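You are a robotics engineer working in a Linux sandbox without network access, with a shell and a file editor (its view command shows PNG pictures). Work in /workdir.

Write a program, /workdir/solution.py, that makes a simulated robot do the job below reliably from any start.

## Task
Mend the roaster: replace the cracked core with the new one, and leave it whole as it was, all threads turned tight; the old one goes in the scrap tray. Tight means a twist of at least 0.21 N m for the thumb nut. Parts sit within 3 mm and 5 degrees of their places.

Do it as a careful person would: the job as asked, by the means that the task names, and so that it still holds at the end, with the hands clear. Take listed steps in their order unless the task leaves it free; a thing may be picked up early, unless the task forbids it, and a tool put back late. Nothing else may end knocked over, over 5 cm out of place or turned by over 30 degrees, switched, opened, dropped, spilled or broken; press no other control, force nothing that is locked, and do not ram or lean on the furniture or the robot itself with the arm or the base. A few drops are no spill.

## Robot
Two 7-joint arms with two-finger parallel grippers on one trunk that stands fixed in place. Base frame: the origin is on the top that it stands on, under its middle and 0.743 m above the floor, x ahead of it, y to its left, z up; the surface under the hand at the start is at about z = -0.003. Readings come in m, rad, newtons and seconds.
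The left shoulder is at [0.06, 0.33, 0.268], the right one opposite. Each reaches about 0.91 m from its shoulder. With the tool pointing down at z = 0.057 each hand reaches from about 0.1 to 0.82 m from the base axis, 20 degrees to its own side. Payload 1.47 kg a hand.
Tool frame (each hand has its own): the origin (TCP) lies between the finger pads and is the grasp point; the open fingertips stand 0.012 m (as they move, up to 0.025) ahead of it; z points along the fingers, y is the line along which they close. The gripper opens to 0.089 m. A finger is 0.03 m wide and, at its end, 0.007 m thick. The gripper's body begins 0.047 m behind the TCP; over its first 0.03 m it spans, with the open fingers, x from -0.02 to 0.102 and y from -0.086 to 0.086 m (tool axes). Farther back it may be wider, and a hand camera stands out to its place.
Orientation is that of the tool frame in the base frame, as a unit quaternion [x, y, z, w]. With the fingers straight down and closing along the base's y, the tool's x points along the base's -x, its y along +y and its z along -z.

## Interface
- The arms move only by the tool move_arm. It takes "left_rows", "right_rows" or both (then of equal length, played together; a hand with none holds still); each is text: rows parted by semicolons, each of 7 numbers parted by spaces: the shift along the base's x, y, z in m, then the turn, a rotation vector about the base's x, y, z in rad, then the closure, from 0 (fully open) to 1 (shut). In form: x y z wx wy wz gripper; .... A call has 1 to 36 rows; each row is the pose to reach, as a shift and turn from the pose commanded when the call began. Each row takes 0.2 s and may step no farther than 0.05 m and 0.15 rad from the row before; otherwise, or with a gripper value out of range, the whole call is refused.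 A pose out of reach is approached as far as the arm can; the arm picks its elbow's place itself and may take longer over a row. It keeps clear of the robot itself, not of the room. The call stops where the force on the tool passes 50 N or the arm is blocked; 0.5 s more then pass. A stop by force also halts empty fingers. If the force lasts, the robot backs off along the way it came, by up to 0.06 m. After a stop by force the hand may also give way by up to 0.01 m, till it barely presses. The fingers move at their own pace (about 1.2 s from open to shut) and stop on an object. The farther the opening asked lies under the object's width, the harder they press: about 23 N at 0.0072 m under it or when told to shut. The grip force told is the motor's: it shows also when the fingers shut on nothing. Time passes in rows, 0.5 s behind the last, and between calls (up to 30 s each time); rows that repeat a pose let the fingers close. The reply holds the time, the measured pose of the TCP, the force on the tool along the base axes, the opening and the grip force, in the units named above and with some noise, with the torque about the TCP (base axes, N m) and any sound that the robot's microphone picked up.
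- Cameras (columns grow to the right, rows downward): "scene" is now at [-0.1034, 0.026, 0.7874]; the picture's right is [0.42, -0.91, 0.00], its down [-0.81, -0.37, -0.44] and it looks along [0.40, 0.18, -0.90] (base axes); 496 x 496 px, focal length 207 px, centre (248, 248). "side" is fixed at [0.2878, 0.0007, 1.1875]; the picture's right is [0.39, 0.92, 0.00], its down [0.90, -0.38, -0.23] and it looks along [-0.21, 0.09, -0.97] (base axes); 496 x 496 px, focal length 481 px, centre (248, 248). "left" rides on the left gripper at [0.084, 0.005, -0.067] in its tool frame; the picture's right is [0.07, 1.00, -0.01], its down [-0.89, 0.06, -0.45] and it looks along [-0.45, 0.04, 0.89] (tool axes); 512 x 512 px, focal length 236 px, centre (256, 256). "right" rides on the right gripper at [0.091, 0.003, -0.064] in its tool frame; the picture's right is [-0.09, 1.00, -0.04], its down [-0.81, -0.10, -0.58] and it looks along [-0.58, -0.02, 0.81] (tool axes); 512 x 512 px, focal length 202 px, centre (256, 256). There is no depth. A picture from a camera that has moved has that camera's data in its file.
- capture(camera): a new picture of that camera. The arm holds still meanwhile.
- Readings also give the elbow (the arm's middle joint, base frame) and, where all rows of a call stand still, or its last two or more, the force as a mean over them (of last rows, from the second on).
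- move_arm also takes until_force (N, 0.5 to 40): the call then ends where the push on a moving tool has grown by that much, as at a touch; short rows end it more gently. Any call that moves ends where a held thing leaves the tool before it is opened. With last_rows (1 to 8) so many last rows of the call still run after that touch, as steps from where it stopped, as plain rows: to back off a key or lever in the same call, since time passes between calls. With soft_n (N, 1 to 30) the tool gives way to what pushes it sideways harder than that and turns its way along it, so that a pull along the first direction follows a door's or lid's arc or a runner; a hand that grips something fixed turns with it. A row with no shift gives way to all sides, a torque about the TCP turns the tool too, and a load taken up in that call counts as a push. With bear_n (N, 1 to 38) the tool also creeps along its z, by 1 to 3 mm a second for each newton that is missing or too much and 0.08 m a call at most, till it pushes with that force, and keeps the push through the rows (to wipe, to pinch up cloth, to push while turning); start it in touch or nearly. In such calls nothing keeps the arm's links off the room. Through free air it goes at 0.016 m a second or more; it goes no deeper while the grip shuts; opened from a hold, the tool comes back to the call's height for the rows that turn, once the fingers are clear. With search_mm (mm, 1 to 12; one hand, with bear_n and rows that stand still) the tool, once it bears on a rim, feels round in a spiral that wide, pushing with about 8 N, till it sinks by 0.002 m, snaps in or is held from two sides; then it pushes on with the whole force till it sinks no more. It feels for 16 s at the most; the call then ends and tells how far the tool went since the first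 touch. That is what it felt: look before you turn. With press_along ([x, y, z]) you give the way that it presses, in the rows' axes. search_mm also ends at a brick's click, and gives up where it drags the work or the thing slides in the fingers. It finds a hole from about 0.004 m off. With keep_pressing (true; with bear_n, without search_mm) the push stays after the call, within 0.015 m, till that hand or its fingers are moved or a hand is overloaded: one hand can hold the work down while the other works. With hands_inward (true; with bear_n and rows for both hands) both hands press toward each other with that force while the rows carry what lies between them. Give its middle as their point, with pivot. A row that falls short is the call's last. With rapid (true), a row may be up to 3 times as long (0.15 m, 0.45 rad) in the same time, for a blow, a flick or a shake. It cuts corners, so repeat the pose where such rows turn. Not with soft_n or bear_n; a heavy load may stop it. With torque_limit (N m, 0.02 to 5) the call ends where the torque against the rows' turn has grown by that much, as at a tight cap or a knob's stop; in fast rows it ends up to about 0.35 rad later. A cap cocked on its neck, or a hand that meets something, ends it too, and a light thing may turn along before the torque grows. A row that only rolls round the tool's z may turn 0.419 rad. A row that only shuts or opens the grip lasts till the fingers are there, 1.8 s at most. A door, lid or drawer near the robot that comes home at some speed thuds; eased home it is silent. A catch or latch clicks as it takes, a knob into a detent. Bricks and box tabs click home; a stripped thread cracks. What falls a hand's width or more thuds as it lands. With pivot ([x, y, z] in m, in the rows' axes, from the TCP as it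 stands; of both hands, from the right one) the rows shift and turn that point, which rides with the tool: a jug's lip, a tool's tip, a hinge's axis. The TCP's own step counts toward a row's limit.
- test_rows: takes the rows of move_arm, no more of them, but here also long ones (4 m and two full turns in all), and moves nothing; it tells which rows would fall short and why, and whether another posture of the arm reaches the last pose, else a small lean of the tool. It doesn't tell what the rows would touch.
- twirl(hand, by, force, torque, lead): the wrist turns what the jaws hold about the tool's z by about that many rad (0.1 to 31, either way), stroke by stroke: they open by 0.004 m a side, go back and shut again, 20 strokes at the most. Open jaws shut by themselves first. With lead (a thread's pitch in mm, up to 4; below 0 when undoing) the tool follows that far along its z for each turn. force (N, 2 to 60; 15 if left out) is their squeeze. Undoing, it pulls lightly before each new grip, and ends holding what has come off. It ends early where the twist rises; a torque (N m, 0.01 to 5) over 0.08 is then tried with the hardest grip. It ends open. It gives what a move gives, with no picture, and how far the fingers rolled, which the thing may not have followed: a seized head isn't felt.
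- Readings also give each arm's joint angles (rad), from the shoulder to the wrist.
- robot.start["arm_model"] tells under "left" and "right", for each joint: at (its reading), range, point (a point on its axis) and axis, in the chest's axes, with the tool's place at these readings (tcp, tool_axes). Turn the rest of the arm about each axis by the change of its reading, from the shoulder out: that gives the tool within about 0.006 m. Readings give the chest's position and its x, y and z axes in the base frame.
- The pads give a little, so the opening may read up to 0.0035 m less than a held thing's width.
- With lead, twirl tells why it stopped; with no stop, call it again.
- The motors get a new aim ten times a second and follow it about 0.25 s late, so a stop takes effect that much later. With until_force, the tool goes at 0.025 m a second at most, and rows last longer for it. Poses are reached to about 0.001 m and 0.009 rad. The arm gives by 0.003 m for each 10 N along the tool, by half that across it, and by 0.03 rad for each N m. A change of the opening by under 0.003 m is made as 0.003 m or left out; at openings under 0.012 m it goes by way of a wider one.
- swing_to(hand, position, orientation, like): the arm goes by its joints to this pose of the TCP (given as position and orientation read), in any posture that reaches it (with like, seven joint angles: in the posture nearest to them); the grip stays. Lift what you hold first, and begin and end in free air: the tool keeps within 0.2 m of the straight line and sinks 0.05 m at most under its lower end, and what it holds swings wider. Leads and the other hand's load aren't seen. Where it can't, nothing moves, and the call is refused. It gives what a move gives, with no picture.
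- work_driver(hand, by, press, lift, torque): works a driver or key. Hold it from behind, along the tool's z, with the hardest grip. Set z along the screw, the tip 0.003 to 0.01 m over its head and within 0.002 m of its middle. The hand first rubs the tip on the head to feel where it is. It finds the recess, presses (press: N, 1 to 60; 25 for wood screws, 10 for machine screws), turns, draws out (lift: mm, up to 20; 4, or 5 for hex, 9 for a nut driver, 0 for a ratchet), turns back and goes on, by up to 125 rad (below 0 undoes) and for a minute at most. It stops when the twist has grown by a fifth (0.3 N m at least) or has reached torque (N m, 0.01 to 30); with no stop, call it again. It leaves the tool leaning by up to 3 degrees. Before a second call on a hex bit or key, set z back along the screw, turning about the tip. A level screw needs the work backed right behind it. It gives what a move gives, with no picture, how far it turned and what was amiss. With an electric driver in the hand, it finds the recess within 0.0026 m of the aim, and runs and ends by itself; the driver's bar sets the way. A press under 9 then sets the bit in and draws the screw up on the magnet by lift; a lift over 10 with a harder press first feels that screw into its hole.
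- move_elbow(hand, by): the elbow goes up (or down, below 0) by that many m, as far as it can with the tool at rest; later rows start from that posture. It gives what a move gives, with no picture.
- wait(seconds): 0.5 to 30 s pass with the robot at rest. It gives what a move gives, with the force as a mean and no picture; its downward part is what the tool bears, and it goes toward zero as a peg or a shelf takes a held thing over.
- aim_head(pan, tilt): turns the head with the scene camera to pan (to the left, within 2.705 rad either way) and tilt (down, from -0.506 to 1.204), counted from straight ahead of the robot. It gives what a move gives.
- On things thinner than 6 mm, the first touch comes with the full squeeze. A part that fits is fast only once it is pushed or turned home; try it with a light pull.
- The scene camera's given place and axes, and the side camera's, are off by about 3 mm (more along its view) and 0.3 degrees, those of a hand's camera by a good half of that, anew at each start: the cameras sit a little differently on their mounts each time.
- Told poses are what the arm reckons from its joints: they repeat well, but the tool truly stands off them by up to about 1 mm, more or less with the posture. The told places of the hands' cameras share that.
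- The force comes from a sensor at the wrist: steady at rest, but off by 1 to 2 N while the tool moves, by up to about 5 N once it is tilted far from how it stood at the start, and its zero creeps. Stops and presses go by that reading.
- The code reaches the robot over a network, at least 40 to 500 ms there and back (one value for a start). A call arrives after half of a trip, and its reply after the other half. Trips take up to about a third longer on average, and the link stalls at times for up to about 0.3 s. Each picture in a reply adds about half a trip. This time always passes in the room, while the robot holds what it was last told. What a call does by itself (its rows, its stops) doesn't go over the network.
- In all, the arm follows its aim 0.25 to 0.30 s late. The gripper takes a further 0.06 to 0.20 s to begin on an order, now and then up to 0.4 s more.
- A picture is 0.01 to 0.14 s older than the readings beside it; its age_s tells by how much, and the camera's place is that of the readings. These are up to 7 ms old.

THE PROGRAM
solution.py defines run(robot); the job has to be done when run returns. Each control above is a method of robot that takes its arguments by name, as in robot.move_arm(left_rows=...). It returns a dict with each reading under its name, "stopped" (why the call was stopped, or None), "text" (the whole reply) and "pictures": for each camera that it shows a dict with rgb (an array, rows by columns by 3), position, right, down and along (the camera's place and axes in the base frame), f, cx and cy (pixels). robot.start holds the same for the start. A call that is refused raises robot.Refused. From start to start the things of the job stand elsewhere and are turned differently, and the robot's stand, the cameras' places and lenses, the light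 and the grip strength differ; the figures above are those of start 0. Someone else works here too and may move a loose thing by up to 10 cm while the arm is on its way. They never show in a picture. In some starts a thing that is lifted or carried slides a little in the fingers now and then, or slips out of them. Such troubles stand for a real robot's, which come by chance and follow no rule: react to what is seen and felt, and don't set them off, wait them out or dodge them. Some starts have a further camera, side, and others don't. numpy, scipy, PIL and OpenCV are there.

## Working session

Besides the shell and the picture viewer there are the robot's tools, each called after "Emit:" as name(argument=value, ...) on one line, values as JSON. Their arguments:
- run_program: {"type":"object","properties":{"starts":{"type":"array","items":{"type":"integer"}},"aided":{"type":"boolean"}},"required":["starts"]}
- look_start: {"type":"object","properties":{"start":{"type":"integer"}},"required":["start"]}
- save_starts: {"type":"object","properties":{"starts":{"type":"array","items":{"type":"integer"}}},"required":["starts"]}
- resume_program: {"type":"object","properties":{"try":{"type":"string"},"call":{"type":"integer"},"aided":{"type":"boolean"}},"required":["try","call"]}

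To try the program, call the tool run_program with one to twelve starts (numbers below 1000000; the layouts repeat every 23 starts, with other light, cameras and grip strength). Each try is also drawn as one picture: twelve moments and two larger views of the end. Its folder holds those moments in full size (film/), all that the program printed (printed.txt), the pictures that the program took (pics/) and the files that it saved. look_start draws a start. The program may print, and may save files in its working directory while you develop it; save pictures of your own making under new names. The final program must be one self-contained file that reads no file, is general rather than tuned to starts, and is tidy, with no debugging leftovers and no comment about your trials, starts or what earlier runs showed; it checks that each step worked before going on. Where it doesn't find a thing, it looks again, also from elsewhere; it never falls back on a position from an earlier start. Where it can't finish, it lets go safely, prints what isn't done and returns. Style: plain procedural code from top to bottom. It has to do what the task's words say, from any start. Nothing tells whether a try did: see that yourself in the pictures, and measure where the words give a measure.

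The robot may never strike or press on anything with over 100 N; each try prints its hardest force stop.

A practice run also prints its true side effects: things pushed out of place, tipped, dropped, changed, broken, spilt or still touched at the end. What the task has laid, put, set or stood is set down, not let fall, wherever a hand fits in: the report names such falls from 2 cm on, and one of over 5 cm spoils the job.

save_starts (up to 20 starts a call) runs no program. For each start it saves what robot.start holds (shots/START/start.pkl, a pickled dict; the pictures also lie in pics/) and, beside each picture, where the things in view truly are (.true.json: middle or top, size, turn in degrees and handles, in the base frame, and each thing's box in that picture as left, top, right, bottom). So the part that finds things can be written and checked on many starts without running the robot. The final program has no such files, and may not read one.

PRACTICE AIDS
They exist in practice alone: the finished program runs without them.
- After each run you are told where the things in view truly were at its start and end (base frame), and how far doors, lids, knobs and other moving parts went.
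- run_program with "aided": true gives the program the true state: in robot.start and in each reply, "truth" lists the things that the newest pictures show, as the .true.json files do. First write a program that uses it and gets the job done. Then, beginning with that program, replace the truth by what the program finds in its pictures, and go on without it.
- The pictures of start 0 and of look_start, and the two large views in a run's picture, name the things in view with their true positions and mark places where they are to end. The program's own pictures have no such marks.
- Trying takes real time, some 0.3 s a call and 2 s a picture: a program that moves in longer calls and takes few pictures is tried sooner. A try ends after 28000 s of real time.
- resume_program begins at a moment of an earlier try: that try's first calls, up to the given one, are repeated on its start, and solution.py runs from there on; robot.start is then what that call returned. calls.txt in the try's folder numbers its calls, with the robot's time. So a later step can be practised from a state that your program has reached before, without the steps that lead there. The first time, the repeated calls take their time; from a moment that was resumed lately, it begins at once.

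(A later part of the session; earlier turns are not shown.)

```bash
cd /workdir; cat > /tmp/t.py <<'E'
import json,pickle,glob
import numpy as np
for s in range(26):
    d=pickle.load(open(f'shots/{s}/start.pkl','rb'))
    T={}
    for f in glob.glob(f'shots/{s}/pics/*.true.json'):
        for t in json.load(open(f))['things']:
            T[(t['name'],str(t.get('centre',t.get('top'))))]=t
    print('---',s,list(d['pictures']),d['left_position'],d['right_position'],d['head pan, tilt'],[p['f'] for p in d['pictures'].values()])
    for t in T.values():
        print('   ',t['name'],t.get('centre',t.get('top')),t['size'],t['yaw'],t.get('tilt'),t.get('foot_top_z'))
E
python3 /tmp/t.py
```

```text
--- 0 ['scene', 'right', 'left', 'side'] [0.3047, 0.45, 0.3917] [0.3273, -0.3302, 0.3572] [0.431, 1.112] [206.9, 202.5, 236.0, 480.6]
    roaster base [0.147, 0.15, 0.088] [0.169, 0.181, 0.181] -96.0 0 [-0.003, 0.179]
    new core [0.096, 0.563, 0.059] [0.059, 0.059, 0.123] -75.0 0 [-0.003, 0.12]
    roaster jacket [0.153, 0.15, 0.108] [0.118, 0.118, 0.162] -96.0 0 [0.027, 0.188]
    clamp yoke [0.153, 0.15, 0.162] [0.175, 0.087, 0.011] -96.0 0 [0.157, 0.168]
    roaster lid [0.153, 0.15, 0.199] [0.061, 0.061, 0.036] -96.0 0 [0.181, 0.217]
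    thumb nut [0.16, 0.222, 0.176] [0.027, 0.027, 0.016] -96.0 0 [0.168, 0.183]
    thumb nut [0.145, 0.077, 0.176] [0.027, 0.027, 0.016] -96.0 0 [0.168, 0.183]
    scrap tray [0.058, -0.176, 0.001] [0.146, 0.148] -108.0 None None
    wire basket [0.533, 0.542, 0.053] [0.223, 0.164, 0.112] -100.0 0 [-0.003, 0.109]
--- 1 ['scene', 'right', 'left', 'side'] [0.2988, 0.4328, 0.4469] [0.3272, -0.3301, 0.3575] [0.353, 1.251] [185.6, 253.8, 227.3, 681.4]
    roaster base [0.039, 0.17, 0.079] [0.161, 0.172, 0.172] 88.0 0 [-0.008, 0.165]
    new core [0.091, -0.233, 0.051] [0.056, 0.056, 0.117] 100.0 0 [-0.008, 0.11]
    roaster jacket [0.034, 0.17, 0.097] [0.112, 0.112, 0.154] 88.0 0 [0.021, 0.174]
    clamp yoke [0.034, 0.17, 0.149] [0.167, 0.082, 0.01] 88.0 0 [0.144, 0.154]
    roaster lid [0.034, 0.17, 0.184] [0.058, 0.058, 0.035] 88.0 0 [0.167, 0.201]
    thumb nut [0.032, 0.101, 0.162] [0.025, 0.025, 0.015] 88.0 0 [0.154, 0.169]
    thumb nut [0.036, 0.239, 0.162] [0.025, 0.025, 0.015] 88.0 0 [0.154, 0.169]
    scrap tray [0.032, 0.492, -0.003] [0.148, 0.15] 96.0 None None
--- 2 ['scene', 'right', 'left', 'side'] [0.3906, -0.0268, 0.4132] [0.3393, -0.3573, 0.4319] [-0.538, 1.201] [202.4, 205.4, 255.7, 532.2]
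    roaster base [0.173, -0.145, 0.084] [0.163, 0.175, 0.175] -78.0 0 [-0.004, 0.171]
    new core [-0.011, 0.139, 0.056] [0.057, 0.057, 0.119] -69.0 0 [-0.004, 0.115]
    roaster jacket [0.179, -0.144, 0.103] [0.114, 0.114, 0.156] -78.0 0 [0.025, 0.18]
    clamp yoke [0.179, -0.144, 0.155] [0.169, 0.083, 0.01] -78.0 0 [0.15, 0.16]
    roaster lid [0.179, -0.144, 0.19] [0.059, 0.059, 0.035] -78.0 0 [0.173, 0.208]
    thumb nut [0.164, -0.075, 0.168] [0.026, 0.026, 0.015] -78.0 0 [0.16, 0.175]
    thumb nut [0.194, -0.212, 0.168] [0.026, 0.026, 0.015] -78.0 0 [0.16, 0.175]
    scrap tray [0.215, -0.467, 0.001] [0.139, 0.16] -89.0 None None
    leaflet [0.413, -0.057, 0.119] [0.389, 0.178, 0.246] -71.0 0 [-0.004, 0.242]
--- 3 ['scene', 'right', 'left', 'side'] [0.3912, -0.0097, 0.4231] [0.3804, -0.4483, 0.3655] [-0.52, 1.211] [222.0, 232.1, 244.3, 528.5]
    roaster base [0.187, -0.129, 0.091] [0.175, 0.187, 0.187] -65.0 0 [-0.003, 0.184]
    new core [0.052, 0.123, 0.061] [0.061, 0.061, 0.127] -75.0 0 [-0.003, 0.124]
    roaster jacket [0.193, -0.127, 0.111] [0.122, 0.122, 0.166] -65.0 0 [0.028, 0.194]
    clamp yoke [0.193, -0.127, 0.167] [0.181, 0.089, 0.011] -65.0 0 [0.162, 0.173]
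    roaster lid [0.193, -0.127, 0.205] [0.063, 0.063, 0.038] -65.0 0 [0.186, 0.223]
    thumb nut [0.16, -0.059, 0.181] [0.027, 0.027, 0.016] -65.0 0 [0.173, 0.189]
    thumb nut [0.225, -0.194, 0.181] [0.027, 0.027, 0.016] -65.0 0 [0.173, 0.189]
    scrap tray [0.157, -0.508, 0.001] [0.147, 0.153] -80.0 None None
    leaflet [0.451, -0.252, 0.122] [0.394, 0.181, 0.249] -97.0 0 [-0.003, 0.246]
    scrap tray [0.157, -0.508, 0.011] [0.158, 0.162, 0.028] -80.0 0 [-0.003, 0.025]
--- 4 ['scene', 'right', 'left', 'side'] [0.3913, -0.0158, 0.3873] [0.4154, -0.4332, 0.3869] [-0.396, 1.201] [236.1, 201.9, 214.9, 660.7]
    roaster base [0.176, -0.102, 0.086] [0.173, 0.185, 0.185] -81.0 0 [-0.007, 0.179]
    new core [0.105, 0.211, 0.056] [0.06, 0.06, 0.126] -91.0 0 [-0.007, 0.119]
    roaster jacket [0.182, -0.101, 0.106] [0.121, 0.121, 0.165] -81.0 0 [0.024, 0.189]
    clamp yoke [0.182, -0.101, 0.162] [0.179, 0.089, 0.011] -81.0 0 [0.157, 0.168]
    roaster lid [0.182, -0.101, 0.199] [0.062, 0.062, 0.037] -81.0 0 [0.181, 0.218]
    thumb nut [0.17, -0.027, 0.176] [0.027, 0.027, 0.016] -81.0 0 [0.167, 0.184]
    thumb nut [0.193, -0.174, 0.176] [0.027, 0.027, 0.016] -81.0 0 [0.167, 0.184]
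    leaflet [0.463, -0.097, 0.129] [0.428, 0.196, 0.27] -92.0 0 [-0.007, 0.264]
--- 5 ['scene', 'right', 'left', 'side'] [0.3905, -0.0325, 0.3206] [0.2907, -0.3971, 0.4448] [-0.396, 1.166] [225.8, 249.6, 208.9, 536.7]
    roaster base [0.113, -0.139, 0.081] [0.162, 0.173, 0.173] -86.0 0 [-0.005, 0.168]
    new core [0.167, 0.149, 0.054] [0.057, 0.057, 0.118] -41.0 0 [-0.005, 0.113]
    roaster jacket [0.118, -0.139, 0.1] [0.113, 0.113, 0.155] -86.0 0 [0.023, 0.178]
    clamp yoke [0.118, -0.139, 0.153] [0.168, 0.083, 0.01] -86.0 0 [0.147, 0.158]
    roaster lid [0.118, -0.139, 0.187] [0.058, 0.058, 0.035] -86.0 0 [0.17, 0.205]
    thumb nut [0.113, -0.069, 0.165] [0.025, 0.025, 0.015] -86.0 0 [0.158, 0.173]
    thumb nut [0.123, -0.208, 0.165] [0.025, 0.025, 0.015] -86.0 0 [0.158, 0.173]
    scrap tray [0.252, -0.493, -0.001] [0.149, 0.152] -80.0 None None
    leaflet [0.515, -0.052, 0.129] [0.425, 0.195, 0.268] -79.0 0 [-0.005, 0.263]
--- 6 ['scene', 'right', 'left', 'side'] [0.4162, 0.4514, 0.4015] [0.461, -0.0404, 0.3443] [0.391, 1.192] [211.5, 233.3, 211.0, 681.4]
    roaster base [0.189, 0.13, 0.079] [0.164, 0.175, 0.175] -83.0 0 [-0.009, 0.167]
    new core [0.179, 0.522, 0.051] [0.057, 0.057, 0.119] -91.0 0 [-0.009, 0.11]
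    roaster jacket [0.195, 0.131, 0.098] [0.114, 0.114, 0.156] -83.0 0 [0.02, 0.176]
    clamp yoke [0.195, 0.131, 0.151] [0.169, 0.084, 0.01] -83.0 0 [0.146, 0.156]
    roaster lid [0.195, 0.131, 0.186] [0.059, 0.059, 0.035] -83.0 0 [0.168, 0.204]
    thumb nut [0.186, 0.201, 0.163] [0.026, 0.026, 0.015] -83.0 0 [0.156, 0.171]
    thumb nut [0.204, 0.061, 0.163] [0.026, 0.026, 0.015] -83.0 0 [0.156, 0.171]
    scrap tray [0.178, -0.165, -0.005] [0.14, 0.163] -98.0 None None
    leaflet [0.51, 0.136, 0.125] [0.421, 0.193, 0.266] -102.0 0 [-0.009, 0.258]
    wire basket [0.545, 0.638, 0.047] [0.224, 0.164, 0.112] -89.0 0 [-0.009, 0.103]
--- 7 ['scene', 'right', 'left', 'side'] [0.3148, -0.0613, 0.4028] [0.3123, -0.4858, 0.4383] [-0.387, 1.108] [232.9, 255.4, 203.3, 560.7]
    roaster base [0.19, -0.113, 0.092] [0.185, 0.198, 0.199] -72.0 0 [-0.007, 0.191]
    new core [0.054, 0.166, 0.06] [0.065, 0.065, 0.135] -109.0 0 [-0.007, 0.128]
    roaster jacket [0.196, -0.111, 0.114] [0.129, 0.129, 0.177] -72.0 0 [0.025, 0.202]
    clamp yoke [0.196, -0.111, 0.173] [0.192, 0.095, 0.012] -72.0 0 [0.167, 0.179]
    roaster lid [0.196, -0.111, 0.213] [0.067, 0.067, 0.04] -72.0 0 [0.193, 0.233]
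    thumb nut [0.172, -0.035, 0.188] [0.029, 0.029, 0.017] -72.0 0 [0.179, 0.196]
    thumb nut [0.22, -0.187, 0.188] [0.029, 0.029, 0.017] -72.0 0 [0.179, 0.196]
    scrap tray [0.184, -0.518, -0.003] [0.135, 0.162] -71.0 None None
    leaflet [0.482, -0.132, 0.125] [0.418, 0.192, 0.264] -91.0 0 [-0.007, 0.257]
--- 8 ['scene', 'right', 'left', 'side'] [0.4448, 0.4816, 0.388] [0.384, 0.0748, 0.3829] [0.269, 1.185] [197.9, 236.6, 236.1, 495.8]
    roaster base [0.173, 0.16, 0.082] [0.166, 0.178, 0.178] -99.0 0 [-0.007, 0.171]
    new core [0.273, 0.468, 0.054] [0.058, 0.058, 0.121] -72.0 0 [-0.007, 0.114]
    roaster jacket [0.179, 0.159, 0.101] [0.116, 0.116, 0.158] -99.0 0 [0.022, 0.181]
    clamp yoke [0.179, 0.159, 0.155] [0.172, 0.085, 0.011] -99.0 0 [0.15, 0.16]
    roaster lid [0.179, 0.159, 0.191] [0.06, 0.06, 0.036] -99.0 0 [0.173, 0.209]
    thumb nut [0.19, 0.23, 0.168] [0.026, 0.026, 0.015] -99.0 0 [0.16, 0.176]
    thumb nut [0.168, 0.089, 0.168] [0.026, 0.026, 0.015] -99.0 0 [0.16, 0.176]
    scrap tray [0.134, -0.18, -0.003] [0.139, 0.151] -117.0 None None
    leaflet [0.39, 0.016, 0.126] [0.421, 0.193, 0.266] -100.0 0 [-0.007, 0.259]
    wire basket [0.611, 0.508, 0.057] [0.253, 0.186, 0.127] -86.0 0 [-0.007, 0.12]
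--- 9 ['scene', 'right', 'left', 'side'] [0.3905, -0.0312, 0.3308] [0.4068, -0.448, 0.4129] [-0.304, 1.201] [248.8, 207.8, 245.8, 436.9]
    roaster base [0.15, -0.15, 0.087] [0.17, 0.182, 0.182] -73.0 0 [-0.004, 0.178]
    new core [0.042, 0.188, 0.058] [0.059, 0.059, 0.124] -93.0 0 [-0.004, 0.12]
    roaster jacket [0.156, -0.148, 0.107] [0.119, 0.119, 0.162] -73.0 0 [0.026, 0.188]
    clamp yoke [0.156, -0.148, 0.162] [0.176, 0.087, 0.011] -73.0 0 [0.156, 0.167]
    roaster lid [0.156, -0.148, 0.198] [0.061, 0.061, 0.037] -73.0 0 [0.18, 0.217]
    thumb nut [0.134, -0.078, 0.175] [0.027, 0.027, 0.016] -73.0 0 [0.167, 0.183]
    thumb nut [0.178, -0.218, 0.175] [0.027, 0.027, 0.016] -73.0 0 [0.167, 0.183]
    scrap tray [0.235, -0.477, 0.0] [0.137, 0.167] -96.0 None None
    leaflet [0.443, -0.205, 0.13] [0.426, 0.195, 0.269] -89.0 0 [-0.004, 0.265]
    scrap tray [0.235, -0.477, 0.012] [0.146, 0.177, 0.032] -96.0 0 [-0.004, 0.028]
--- 10 ['scene', 'right', 'left', 'side'] [0.2942, 0.2584, 0.4401] [0.3917, -0.012, 0.4435] [0.367, 1.201] [219.9, 211.7, 236.6, 493.9]
    roaster base [0.224, 0.136, 0.093] [0.175, 0.187, 0.187] -75.0 0 [-0.001, 0.186]
    new core [0.177, 0.573, 0.063] [0.061, 0.061, 0.127] -95.0 0 [-0.001, 0.126]
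    roaster jacket [0.23, 0.138, 0.113] [0.122, 0.122, 0.167] -75.0 0 [0.029, 0.196]
    clamp yoke [0.23, 0.138, 0.169] [0.181, 0.09, 0.011] -75.0 0 [0.164, 0.175]
    roaster lid [0.23, 0.138, 0.207] [0.063, 0.063, 0.038] -75.0 0 [0.188, 0.226]
    thumb nut [0.211, 0.211, 0.183] [0.027, 0.027, 0.016] -75.0 0 [0.175, 0.191]
    thumb nut [0.249, 0.065, 0.183] [0.027, 0.027, 0.016] -75.0 0 [0.175, 0.191]
    scrap tray [0.174, -0.168, 0.003] [0.144, 0.164] -109.0 None None
    leaflet [0.502, 0.209, 0.122] [0.39, 0.179, 0.247] -104.0 0 [-0.001, 0.245]
--- 11 ['scene', 'right', 'left', 'side'] [0.3193, -0.0254, 0.3876] [0.3863, -0.3982, 0.361] [-0.445, 1.162] [202.6, 249.1, 253.5, 681.4]
    roaster base [0.168, -0.117, 0.087] [0.178, 0.191, 0.191] -81.0 0 [-0.008, 0.182]
    new core [0.02, 0.17, 0.056] [0.062, 0.062, 0.13] -105.0 0 [-0.008, 0.121]
    roaster jacket [0.174, -0.116, 0.108] [0.124, 0.124, 0.17] -81.0 0 [0.023, 0.193]
    clamp yoke [0.174, -0.116, 0.165] [0.184, 0.091, 0.011] -81.0 0 [0.159, 0.171]
    roaster lid [0.174, -0.116, 0.203] [0.064, 0.064, 0.038] -81.0 0 [0.184, 0.223]
    thumb nut [0.162, -0.04, 0.179] [0.028, 0.028, 0.017] -81.0 0 [0.171, 0.187]
    thumb nut [0.186, -0.192, 0.179] [0.028, 0.028, 0.017] -81.0 0 [0.171, 0.187]
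    scrap tray [0.083, -0.517, -0.005] [0.144, 0.151] -91.0 None None
    leaflet [0.451, -0.188, 0.131] [0.44, 0.202, 0.278] -102.0 0 [-0.008, 0.27]
--- 12 ['scene', 'right', 'left', 'side'] [0.3182, -0.04, 0.3973] [0.3242, -0.4196, 0.3668] [-0.398, 1.175] [251.9, 219.2, 229.3, 538.2]
    roaster base [0.201, -0.105, 0.093] [0.186, 0.198, 0.199] -60.0 0 [-0.007, 0.192]
    new core [0.092, 0.145, 0.061] [0.065, 0.065, 0.135] -135.0 0 [-0.007, 0.128]
    roaster jacket [0.206, -0.102, 0.114] [0.129, 0.129, 0.177] -60.0 0 [0.026, 0.203]
    clamp yoke [0.206, -0.102, 0.174] [0.192, 0.095, 0.012] -60.0 0 [0.168, 0.18]
    roaster lid [0.206, -0.102, 0.214] [0.067, 0.067, 0.04] -60.0 0 [0.194, 0.234]
    thumb nut [0.167, -0.033, 0.188] [0.029, 0.029, 0.017] -60.0 0 [0.18, 0.197]
    thumb nut [0.246, -0.171, 0.188] [0.029, 0.029, 0.017] -60.0 0 [0.18, 0.197]
    scrap tray [0.14, -0.494, -0.002] [0.151, 0.158] -91.0 None None
    leaflet [0.484, -0.097, 0.131] [0.437, 0.2, 0.276] -85.0 0 [-0.007, 0.269]
    scrap tray [0.14, -0.494, 0.009] [0.162, 0.168, 0.032] -91.0 0 [-0.007, 0.026]
--- 13 ['scene', 'right', 'left', 'side'] [0.318, -0.0354, 0.4675] [0.3588, -0.5309, 0.3654] [-0.391, 1.201] [250.2, 209.0, 219.3, 612.5]
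    roaster base [0.172, -0.162, 0.091] [0.18, 0.193, 0.193] -107.0 0 [-0.005, 0.187]
    new core [0.004, 0.176, 0.06] [0.063, 0.063, 0.131] -44.0 0 [-0.005, 0.126]
    roaster jacket [0.178, -0.164, 0.112] [0.126, 0.126, 0.172] -107.0 0 [0.026, 0.198]
    clamp yoke [0.178, -0.164, 0.17] [0.186, 0.092, 0.012] -107.0 0 [0.164, 0.176]
    roaster lid [0.178, -0.164, 0.209] [0.065, 0.065, 0.039] -107.0 0 [0.189, 0.228]
    thumb nut [0.2, -0.09, 0.184] [0.028, 0.028, 0.017] -107.0 0 [0.176, 0.192]
    thumb nut [0.156, -0.238, 0.184] [0.028, 0.028, 0.017] -107.0 0 [0.176, 0.192]
    scrap tray [0.126, -0.533, -0.001] [0.138, 0.159] -89.0 None None
    leaflet [0.444, -0.108, 0.123] [0.407, 0.186, 0.257] -101.0 0 [-0.005, 0.252]
    scrap tray [0.126, -0.533, 0.009] [0.148, 0.169, 0.028] -89.0 0 [-0.005, 0.023]
--- 14 ['scene', 'right', 'left', 'side'] [0.3913, -0.0018, 0.3879] [0.3286, -0.4178, 0.3993] [-0.358, 1.159] [232.2, 237.4, 204.6, 666.7]
    roaster base [0.227, -0.127, 0.093] [0.177, 0.189, 0.189] -65.0 0 [-0.002, 0.187]
    new core [0.114, 0.192, 0.062] [0.062, 0.062, 0.128] -125.0 0 [-0.002, 0.127]
    roaster jacket [0.232, -0.125, 0.113] [0.123, 0.123, 0.169] -65.0 0 [0.029, 0.198]
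    clamp yoke [0.232, -0.125, 0.17] [0.183, 0.09, 0.011] -65.0 0 [0.165, 0.176]
    roaster lid [0.232, -0.125, 0.208] [0.064, 0.064, 0.038] -65.0 0 [0.189, 0.227]
    thumb nut [0.2, -0.056, 0.184] [0.028, 0.028, 0.016] -65.0 0 [0.176, 0.192]
    thumb nut [0.265, -0.193, 0.184] [0.028, 0.028, 0.016] -65.0 0 [0.176, 0.192]
    scrap tray [0.18, -0.532, 0.002] [0.15, 0.152] -72.0 None None
    leaflet [0.483, -0.16, 0.13] [0.417, 0.191, 0.263] -95.0 0 [-0.002, 0.262]
    scrap tray [0.18, -0.532, 0.012] [0.161, 0.161, 0.029] -72.0 0 [-0.002, 0.027]
--- 15 ['scene', 'right', 'left', 'side'] [0.3173, -0.0421, 0.393] [0.3185, -0.3801, 0.4079] [-0.449, 1.141] [214.6, 244.2, 220.4, 416.1]
    roaster base [0.147, -0.131, 0.081] [0.164, 0.175, 0.176] -83.0 0 [-0.007, 0.169]
    new core [0.142, 0.175, 0.053] [0.057, 0.057, 0.119] -111.0 0 [-0.007, 0.112]
    roaster jacket [0.153, -0.13, 0.1] [0.114, 0.114, 0.156] -83.0 0 [0.022, 0.178]
    clamp yoke [0.153, -0.13, 0.153] [0.17, 0.084, 0.01] -83.0 0 [0.148, 0.158]
    roaster lid [0.153, -0.13, 0.188] [0.059, 0.059, 0.035] -83.0 0 [0.171, 0.206]
    thumb nut [0.145, -0.06, 0.166] [0.026, 0.026, 0.015] -83.0 0 [0.158, 0.173]
    thumb nut [0.161, -0.2, 0.166] [0.026, 0.026, 0.015] -83.0 0 [0.158, 0.173]
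    scrap tray [0.147, -0.546, -0.002] [0.136, 0.154] -76.0 None None
    leaflet [0.399, -0.298, 0.132] [0.438, 0.201, 0.277] -88.0 0 [-0.007, 0.27]
--- 16 ['scene', 'right', 'left', 'side'] [0.3699, 0.4626, 0.38] [0.3271, -0.33, 0.3801] [0.304, 1.157] [247.0, 215.9, 254.2, 402.0]
    roaster base [0.245, 0.204, 0.09] [0.18, 0.192, 0.192] -135.0 0 [-0.006, 0.186]
    new core [0.275, 0.465, 0.059] [0.063, 0.063, 0.131] -72.0 0 [-0.006, 0.124]
    roaster jacket [0.249, 0.2, 0.111] [0.125, 0.125, 0.171] -135.0 0 [0.025, 0.196]
    clamp yoke [0.249, 0.2, 0.169] [0.186, 0.092, 0.011] -135.0 0 [0.163, 0.174]
    roaster lid [0.249, 0.2, 0.207] [0.065, 0.065, 0.039] -135.0 0 [0.188, 0.227]
    thumb nut [0.304, 0.255, 0.183] [0.028, 0.028, 0.017] -135.0 0 [0.174, 0.191]
    thumb nut [0.195, 0.145, 0.183] [0.028, 0.028, 0.017] -135.0 0 [0.174, 0.191]
    scrap tray [0.173, -0.162, -0.002] [0.145, 0.172] -90.0 None None
    wire basket [0.574, 0.585, 0.055] [0.245, 0.18, 0.122] -95.0 0 [-0.006, 0.116]
    leaflet [0.485, 0.168, 0.117] [0.389, 0.178, 0.246] -91.0 0 [-0.006, 0.239]
    scrap tray [0.173, -0.162, 0.01] [0.155, 0.183, 0.032] -90.0 0 [-0.006, 0.026]
--- 17 ['scene', 'right', 'left', 'side'] [0.3178, -0.0405, 0.4132] [0.1869, -0.71, 0.3408] [-0.49, 1.201] [246.4, 228.3, 217.3, 578.4]
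    roaster base [0.108, -0.156, 0.079] [0.162, 0.174, 0.174] -106.0 0 [-0.007, 0.166]
    new core [0.152, 0.2, 0.051] [0.057, 0.057, 0.118] -59.0 0 [-0.007, 0.11]
    roaster jacket [0.114, -0.158, 0.098] [0.113, 0.113, 0.155] -106.0 0 [0.021, 0.176]
    clamp yoke [0.114, -0.158, 0.151] [0.168, 0.083, 0.01] -106.0 0 [0.145, 0.156]
    roaster lid [0.114, -0.158, 0.185] [0.058, 0.058, 0.035] -106.0 0 [0.168, 0.203]
    thumb nut [0.133, -0.091, 0.163] [0.025, 0.025, 0.015] -106.0 0 [0.156, 0.171]
    thumb nut [0.095, -0.225, 0.163] [0.025, 0.025, 0.015] -106.0 0 [0.156, 0.171]
    scrap tray [0.038, -0.561, -0.004] [0.148, 0.162] -85.0 None None
    leaflet [0.363, -0.212, 0.12] [0.405, 0.186, 0.256] -107.0 0 [-0.007, 0.248]
    scrap tray [0.038, -0.561, 0.007] [0.158, 0.173, 0.029] -85.0 0 [-0.007, 0.021]
    wire basket [0.46, 0.145, 0.048] [0.223, 0.164, 0.112] -83.0 0 [-0.007, 0.104]
--- 18 ['scene', 'right', 'left', 'side'] [0.4634, -0.0089, 0.3485] [0.3888, -0.4702, 0.4414] [-0.375, 1.22] [185.7, 202.2, 221.9, 529.6]
    roaster base [0.161, -0.084, 0.079] [0.165, 0.177, 0.177] -93.0 0 [-0.009, 0.168]
    new core [0.003, 0.145, 0.051] [0.058, 0.058, 0.12] -42.0 0 [-0.009, 0.111]
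    roaster jacket [0.167, -0.084, 0.098] [0.115, 0.115, 0.157] -93.0 0 [0.02, 0.177]
    clamp yoke [0.167, -0.084, 0.152] [0.171, 0.084, 0.011] -93.0 0 [0.146, 0.157]
    roaster lid [0.167, -0.084, 0.187] [0.06, 0.06, 0.036] -93.0 0 [0.169, 0.205]
    thumb nut [0.171, -0.013, 0.164] [0.026, 0.026, 0.015] -93.0 0 [0.157, 0.172]
    thumb nut [0.163, -0.155, 0.164] [0.026, 0.026, 0.015] -93.0 0 [0.157, 0.172]
    scrap tray [0.158, -0.485, -0.005] [0.132, 0.165] -89.0 None None
    leaflet [0.488, -0.264, 0.117] [0.401, 0.184, 0.253] -98.0 0 [-0.009, 0.244]
    wire basket [0.444, 0.278, 0.055] [0.255, 0.187, 0.128] -62.0 0 [-0.009, 0.118]
--- 19 ['scene', 'right', 'left', 'side'] [0.3906, -0.0267, 0.4216] [0.3492, -0.4203, 0.348] [-0.417, 1.23] [189.2, 210.7, 220.9, 521.7]
    roaster base [0.185, -0.119, 0.081] [0.164, 0.175, 0.175] -107.0 0 [-0.006, 0.169]
    new core [0.039, 0.171, 0.053] [0.057, 0.057, 0.119] -131.0 0 [-0.006, 0.113]
    roaster jacket [0.19, -0.121, 0.1] [0.114, 0.114, 0.156] -107.0 0 [0.022, 0.178]
    clamp yoke [0.19, -0.121, 0.153] [0.169, 0.084, 0.01] -107.0 0 [0.148, 0.158]
    roaster lid [0.19, -0.121, 0.188] [0.059, 0.059, 0.035] -107.0 0 [0.171, 0.206]
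    thumb nut [0.21, -0.053, 0.166] [0.026, 0.026, 0.015] -107.0 0 [0.158, 0.174]
    thumb nut [0.17, -0.188, 0.166] [0.026, 0.026, 0.015] -107.0 0 [0.158, 0.174]
    scrap tray [0.156, -0.528, -0.002] [0.142, 0.158] -75.0 None None
    leaflet [0.467, -0.215, 0.129] [0.428, 0.196, 0.271] -78.0 0 [-0.006, 0.264]
    scrap tray [0.156, -0.528, 0.008] [0.153, 0.168, 0.028] -75.0 0 [-0.006, 0.022]
--- 20 ['scene', 'right', 'left', 'side'] [0.4263, 0.4865, 0.3587] [0.4626, 0.0076, 0.3675] [0.281, 1.11] [197.9, 243.0, 217.1, 579.8]
    roaster base [0.18, 0.146, 0.085] [0.161, 0.172, 0.172] -85.0 0 [-0.001, 0.171]
    roaster jacket [0.185, 0.147, 0.104] [0.112, 0.112, 0.153] -85.0 0 [0.027, 0.181]
    clamp yoke [0.185, 0.147, 0.156] [0.167, 0.082, 0.01] -85.0 0 [0.151, 0.161]
    roaster lid [0.185, 0.147, 0.19] [0.058, 0.058, 0.035] -85.0 0 [0.173, 0.208]
    thumb nut [0.179, 0.216, 0.168] [0.025, 0.025, 0.015] -85.0 0 [0.161, 0.176]
    thumb nut [0.191, 0.078, 0.168] [0.025, 0.025, 0.015] -85.0 0 [0.161, 0.176]
    scrap tray [0.203, -0.19, 0.003] [0.132, 0.164] -101.0 None None
    leaflet [0.494, 0.109, 0.136] [0.433, 0.198, 0.273] -105.0 0 [-0.001, 0.272]
    wire basket [0.531, 0.622, 0.058] [0.236, 0.173, 0.118] -94.0 0 [-0.001, 0.117]
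--- 21 ['scene', 'right', 'left', 'side'] [0.3915, -0.0087, 0.4213] [0.4336, -0.3304, 0.3571] [-0.398, 1.201] [197.3, 235.8, 222.1, 681.4]
    roaster base [0.104, -0.157, 0.085] [0.162, 0.173, 0.173] 84.0 0 [-0.001, 0.172]
    new core [0.135, -0.451, 0.058] [0.057, 0.057, 0.118] 118.0 0 [-0.001, 0.116]
    roaster jacket [0.098, -0.156, 0.104] [0.113, 0.113, 0.154] 84.0 0 [0.027, 0.181]
    clamp yoke [0.098, -0.156, 0.156] [0.168, 0.083, 0.01] 84.0 0 [0.151, 0.162]
    roaster lid [0.098, -0.156, 0.191] [0.058, 0.058, 0.035] 84.0 0 [0.174, 0.209]
    thumb nut [0.091, -0.226, 0.169] [0.025, 0.025, 0.015] 84.0 0 [0.161, 0.177]
    thumb nut [0.105, -0.087, 0.169] [0.025, 0.025, 0.015] 84.0 0 [0.161, 0.177]
    scrap tray [0.058, 0.184, 0.003] [0.143, 0.158] 99.0 None None
--- 22 ['scene', 'right', 'left', 'side'] [0.3886, -0.0485, 0.3281] [0.3667, -0.4037, 0.399] [-0.503, 1.136] [253.1, 211.6, 243.9, 681.4]
    roaster base [0.219, -0.112, 0.087] [0.165, 0.176, 0.176] -46.0 0 [-0.001, 0.175]
    new core [0.146, 0.097, 0.059] [0.057, 0.057, 0.12] -77.0 0 [-0.001, 0.118]
    roaster jacket [0.223, -0.108, 0.106] [0.115, 0.115, 0.157] -46.0 0 [0.028, 0.185]
    clamp yoke [0.223, -0.108, 0.159] [0.17, 0.084, 0.011] -46.0 0 [0.154, 0.164]
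    roaster lid [0.223, -0.108, 0.195] [0.059, 0.059, 0.035] -46.0 0 [0.177, 0.212]
    thumb nut [0.174, -0.057, 0.172] [0.026, 0.026, 0.015] -46.0 0 [0.164, 0.18]
    thumb nut [0.272, -0.159, 0.172] [0.026, 0.026, 0.015] -46.0 0 [0.164, 0.18]
    scrap tray [0.266, -0.541, 0.003] [0.148, 0.149] -74.0 None None
    leaflet [0.512, -0.207, 0.124] [0.395, 0.181, 0.249] -91.0 0 [-0.001, 0.248]
    scrap tray [0.266, -0.541, 0.015] [0.158, 0.159, 0.031] -74.0 0 [-0.001, 0.03]
--- 23 ['scene', 'right', 'left', 'side'] [0.338, 0.5136, 0.4085] [0.3271, -0.3298, 0.3573] [0.469, 1.201] [253.0, 204.1, 211.7, 681.4]
    roaster base [0.147, 0.15, 0.088] [0.169, 0.181, 0.181] -96.0 0 [-0.003, 0.179]
    new core [0.096, 0.563, 0.059] [0.059, 0.059, 0.123] -75.0 0 [-0.003, 0.12]
    roaster jacket [0.153, 0.15, 0.108] [0.118, 0.118, 0.162] -96.0 0 [0.027, 0.188]
    clamp yoke [0.153, 0.15, 0.162] [0.175, 0.087, 0.011] -96.0 0 [0.157, 0.168]
    roaster lid [0.153, 0.15, 0.199] [0.061, 0.061, 0.036] -96.0 0 [0.181, 0.217]
    thumb nut [0.16, 0.222, 0.176] [0.027, 0.027, 0.016] -96.0 0 [0.168, 0.183]
    thumb nut [0.145, 0.077, 0.176] [0.027, 0.027, 0.016] -96.0 0 [0.168, 0.183]
    scrap tray [0.058, -0.176, 0.001] [0.146, 0.148] -108.0 None None
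    wire basket [0.533, 0.542, 0.053] [0.223, 0.164, 0.112] -100.0 0 [-0.003, 0.109]
--- 24 ['scene', 'right', 'left', 'side'] [0.3552, 0.4591, 0.3758] [0.4335, -0.3297, 0.3568] [0.361, 1.112] [197.6, 210.4, 213.7, 571.1]
    roaster base [0.039, 0.17, 0.079] [0.161, 0.172, 0.172] 88.0 0 [-0.008, 0.165]
    new core [0.091, -0.233, 0.051] [0.056, 0.056, 0.117] 100.0 0 [-0.008, 0.11]
    roaster jacket [0.034, 0.17, 0.097] [0.112, 0.112, 0.154] 88.0 0 [0.021, 0.174]
    clamp yoke [0.034, 0.17, 0.149] [0.167, 0.082, 0.01] 88.0 0 [0.144, 0.154]
    roaster lid [0.034, 0.17, 0.184] [0.058, 0.058, 0.035] 88.0 0 [0.167, 0.201]
    thumb nut [0.032, 0.101, 0.162] [0.025, 0.025, 0.015] 88.0 0 [0.154, 0.169]
    thumb nut [0.036, 0.239, 0.162] [0.025, 0.025, 0.015] 88.0 0 [0.154, 0.169]
--- 25 ['scene', 'right', 'left', 'side'] [0.3897, -0.0387, 0.3243] [0.2718, -0.2821, 0.4445] [-0.293, 1.166] [188.1, 202.9, 220.5, 552.0]
    roaster base [0.173, -0.145, 0.084] [0.163, 0.175, 0.175] -78.0 0 [-0.004, 0.171]
    new core [-0.012, 0.139, 0.056] [0.057, 0.057, 0.119] -69.0 0 [-0.004, 0.115]
    roaster jacket [0.179, -0.144, 0.103] [0.114, 0.114, 0.156] -78.0 0 [0.025, 0.18]
    clamp yoke [0.179, -0.144, 0.155] [0.169, 0.083, 0.01] -78.0 0 [0.15, 0.16]
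    roaster lid [0.179, -0.144, 0.19] [0.059, 0.059, 0.035] -78.0 0 [0.173, 0.208]
    thumb nut [0.164, -0.075, 0.168] [0.026, 0.026, 0.015] -78.0 0 [0.16, 0.175]
    thumb nut [0.194, -0.212, 0.168] [0.026, 0.026, 0.015] -78.0 0 [0.16, 0.175]
    scrap tray [0.215, -0.467, 0.001] [0.139, 0.16] -89.0 None None
    leaflet [0.413, -0.057, 0.119] [0.389, 0.178, 0.246] -71.0 0 [-0.004, 0.242]
```

```bash
cd /workdir; mkdir -p dev; cat > dev/mont.py <<'E'
import sys,cv2,numpy as np
def mont(ims,cols,out,labels=None):
    h=max(i.shape[0] for i in ims); w=max(i.shape[1] for i in ims)
    rows=(len(ims)+cols-1)//cols
    M=np.zeros((rows*h,cols*w,3),np.uint8)
    for k,i in enumerate(ims):
        r,c=divmod(k,cols)
        M[r*h:r*h+i.shape[0],c*w:c*w+i.shape[1]]=i
        if labels: cv2.putText(M,str(labels[k]),(c*w+4,r*h+18),0,0.55,(0,255,255),2)
    cv2.imwrite(out,M)
if __name__=='__main__':
    out=sys.argv[1]; cols=int(sys.argv[2]); fs=sys.argv[3:]
    mont([cv2.imread(f) for f in fs],cols,out,[f[-28:] for f in fs])
E
python3 dev/mont.py /tmp/a.png 3 shots/{1,2,3,4,5,6,7,8,21}/pics/000_side.png; python3 dev/mont.py /tmp/b.png 3 shots/{1,2,3,4,5,6,7,8,21}/pics/000_scene.png;python3 dev/mont.py /tmp/c.png 3 shots/{2,3,4,5,7,11}/pics/000_left.png shots/{6,8,10}/pics/000_right.png
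```

```text
(no output)
```

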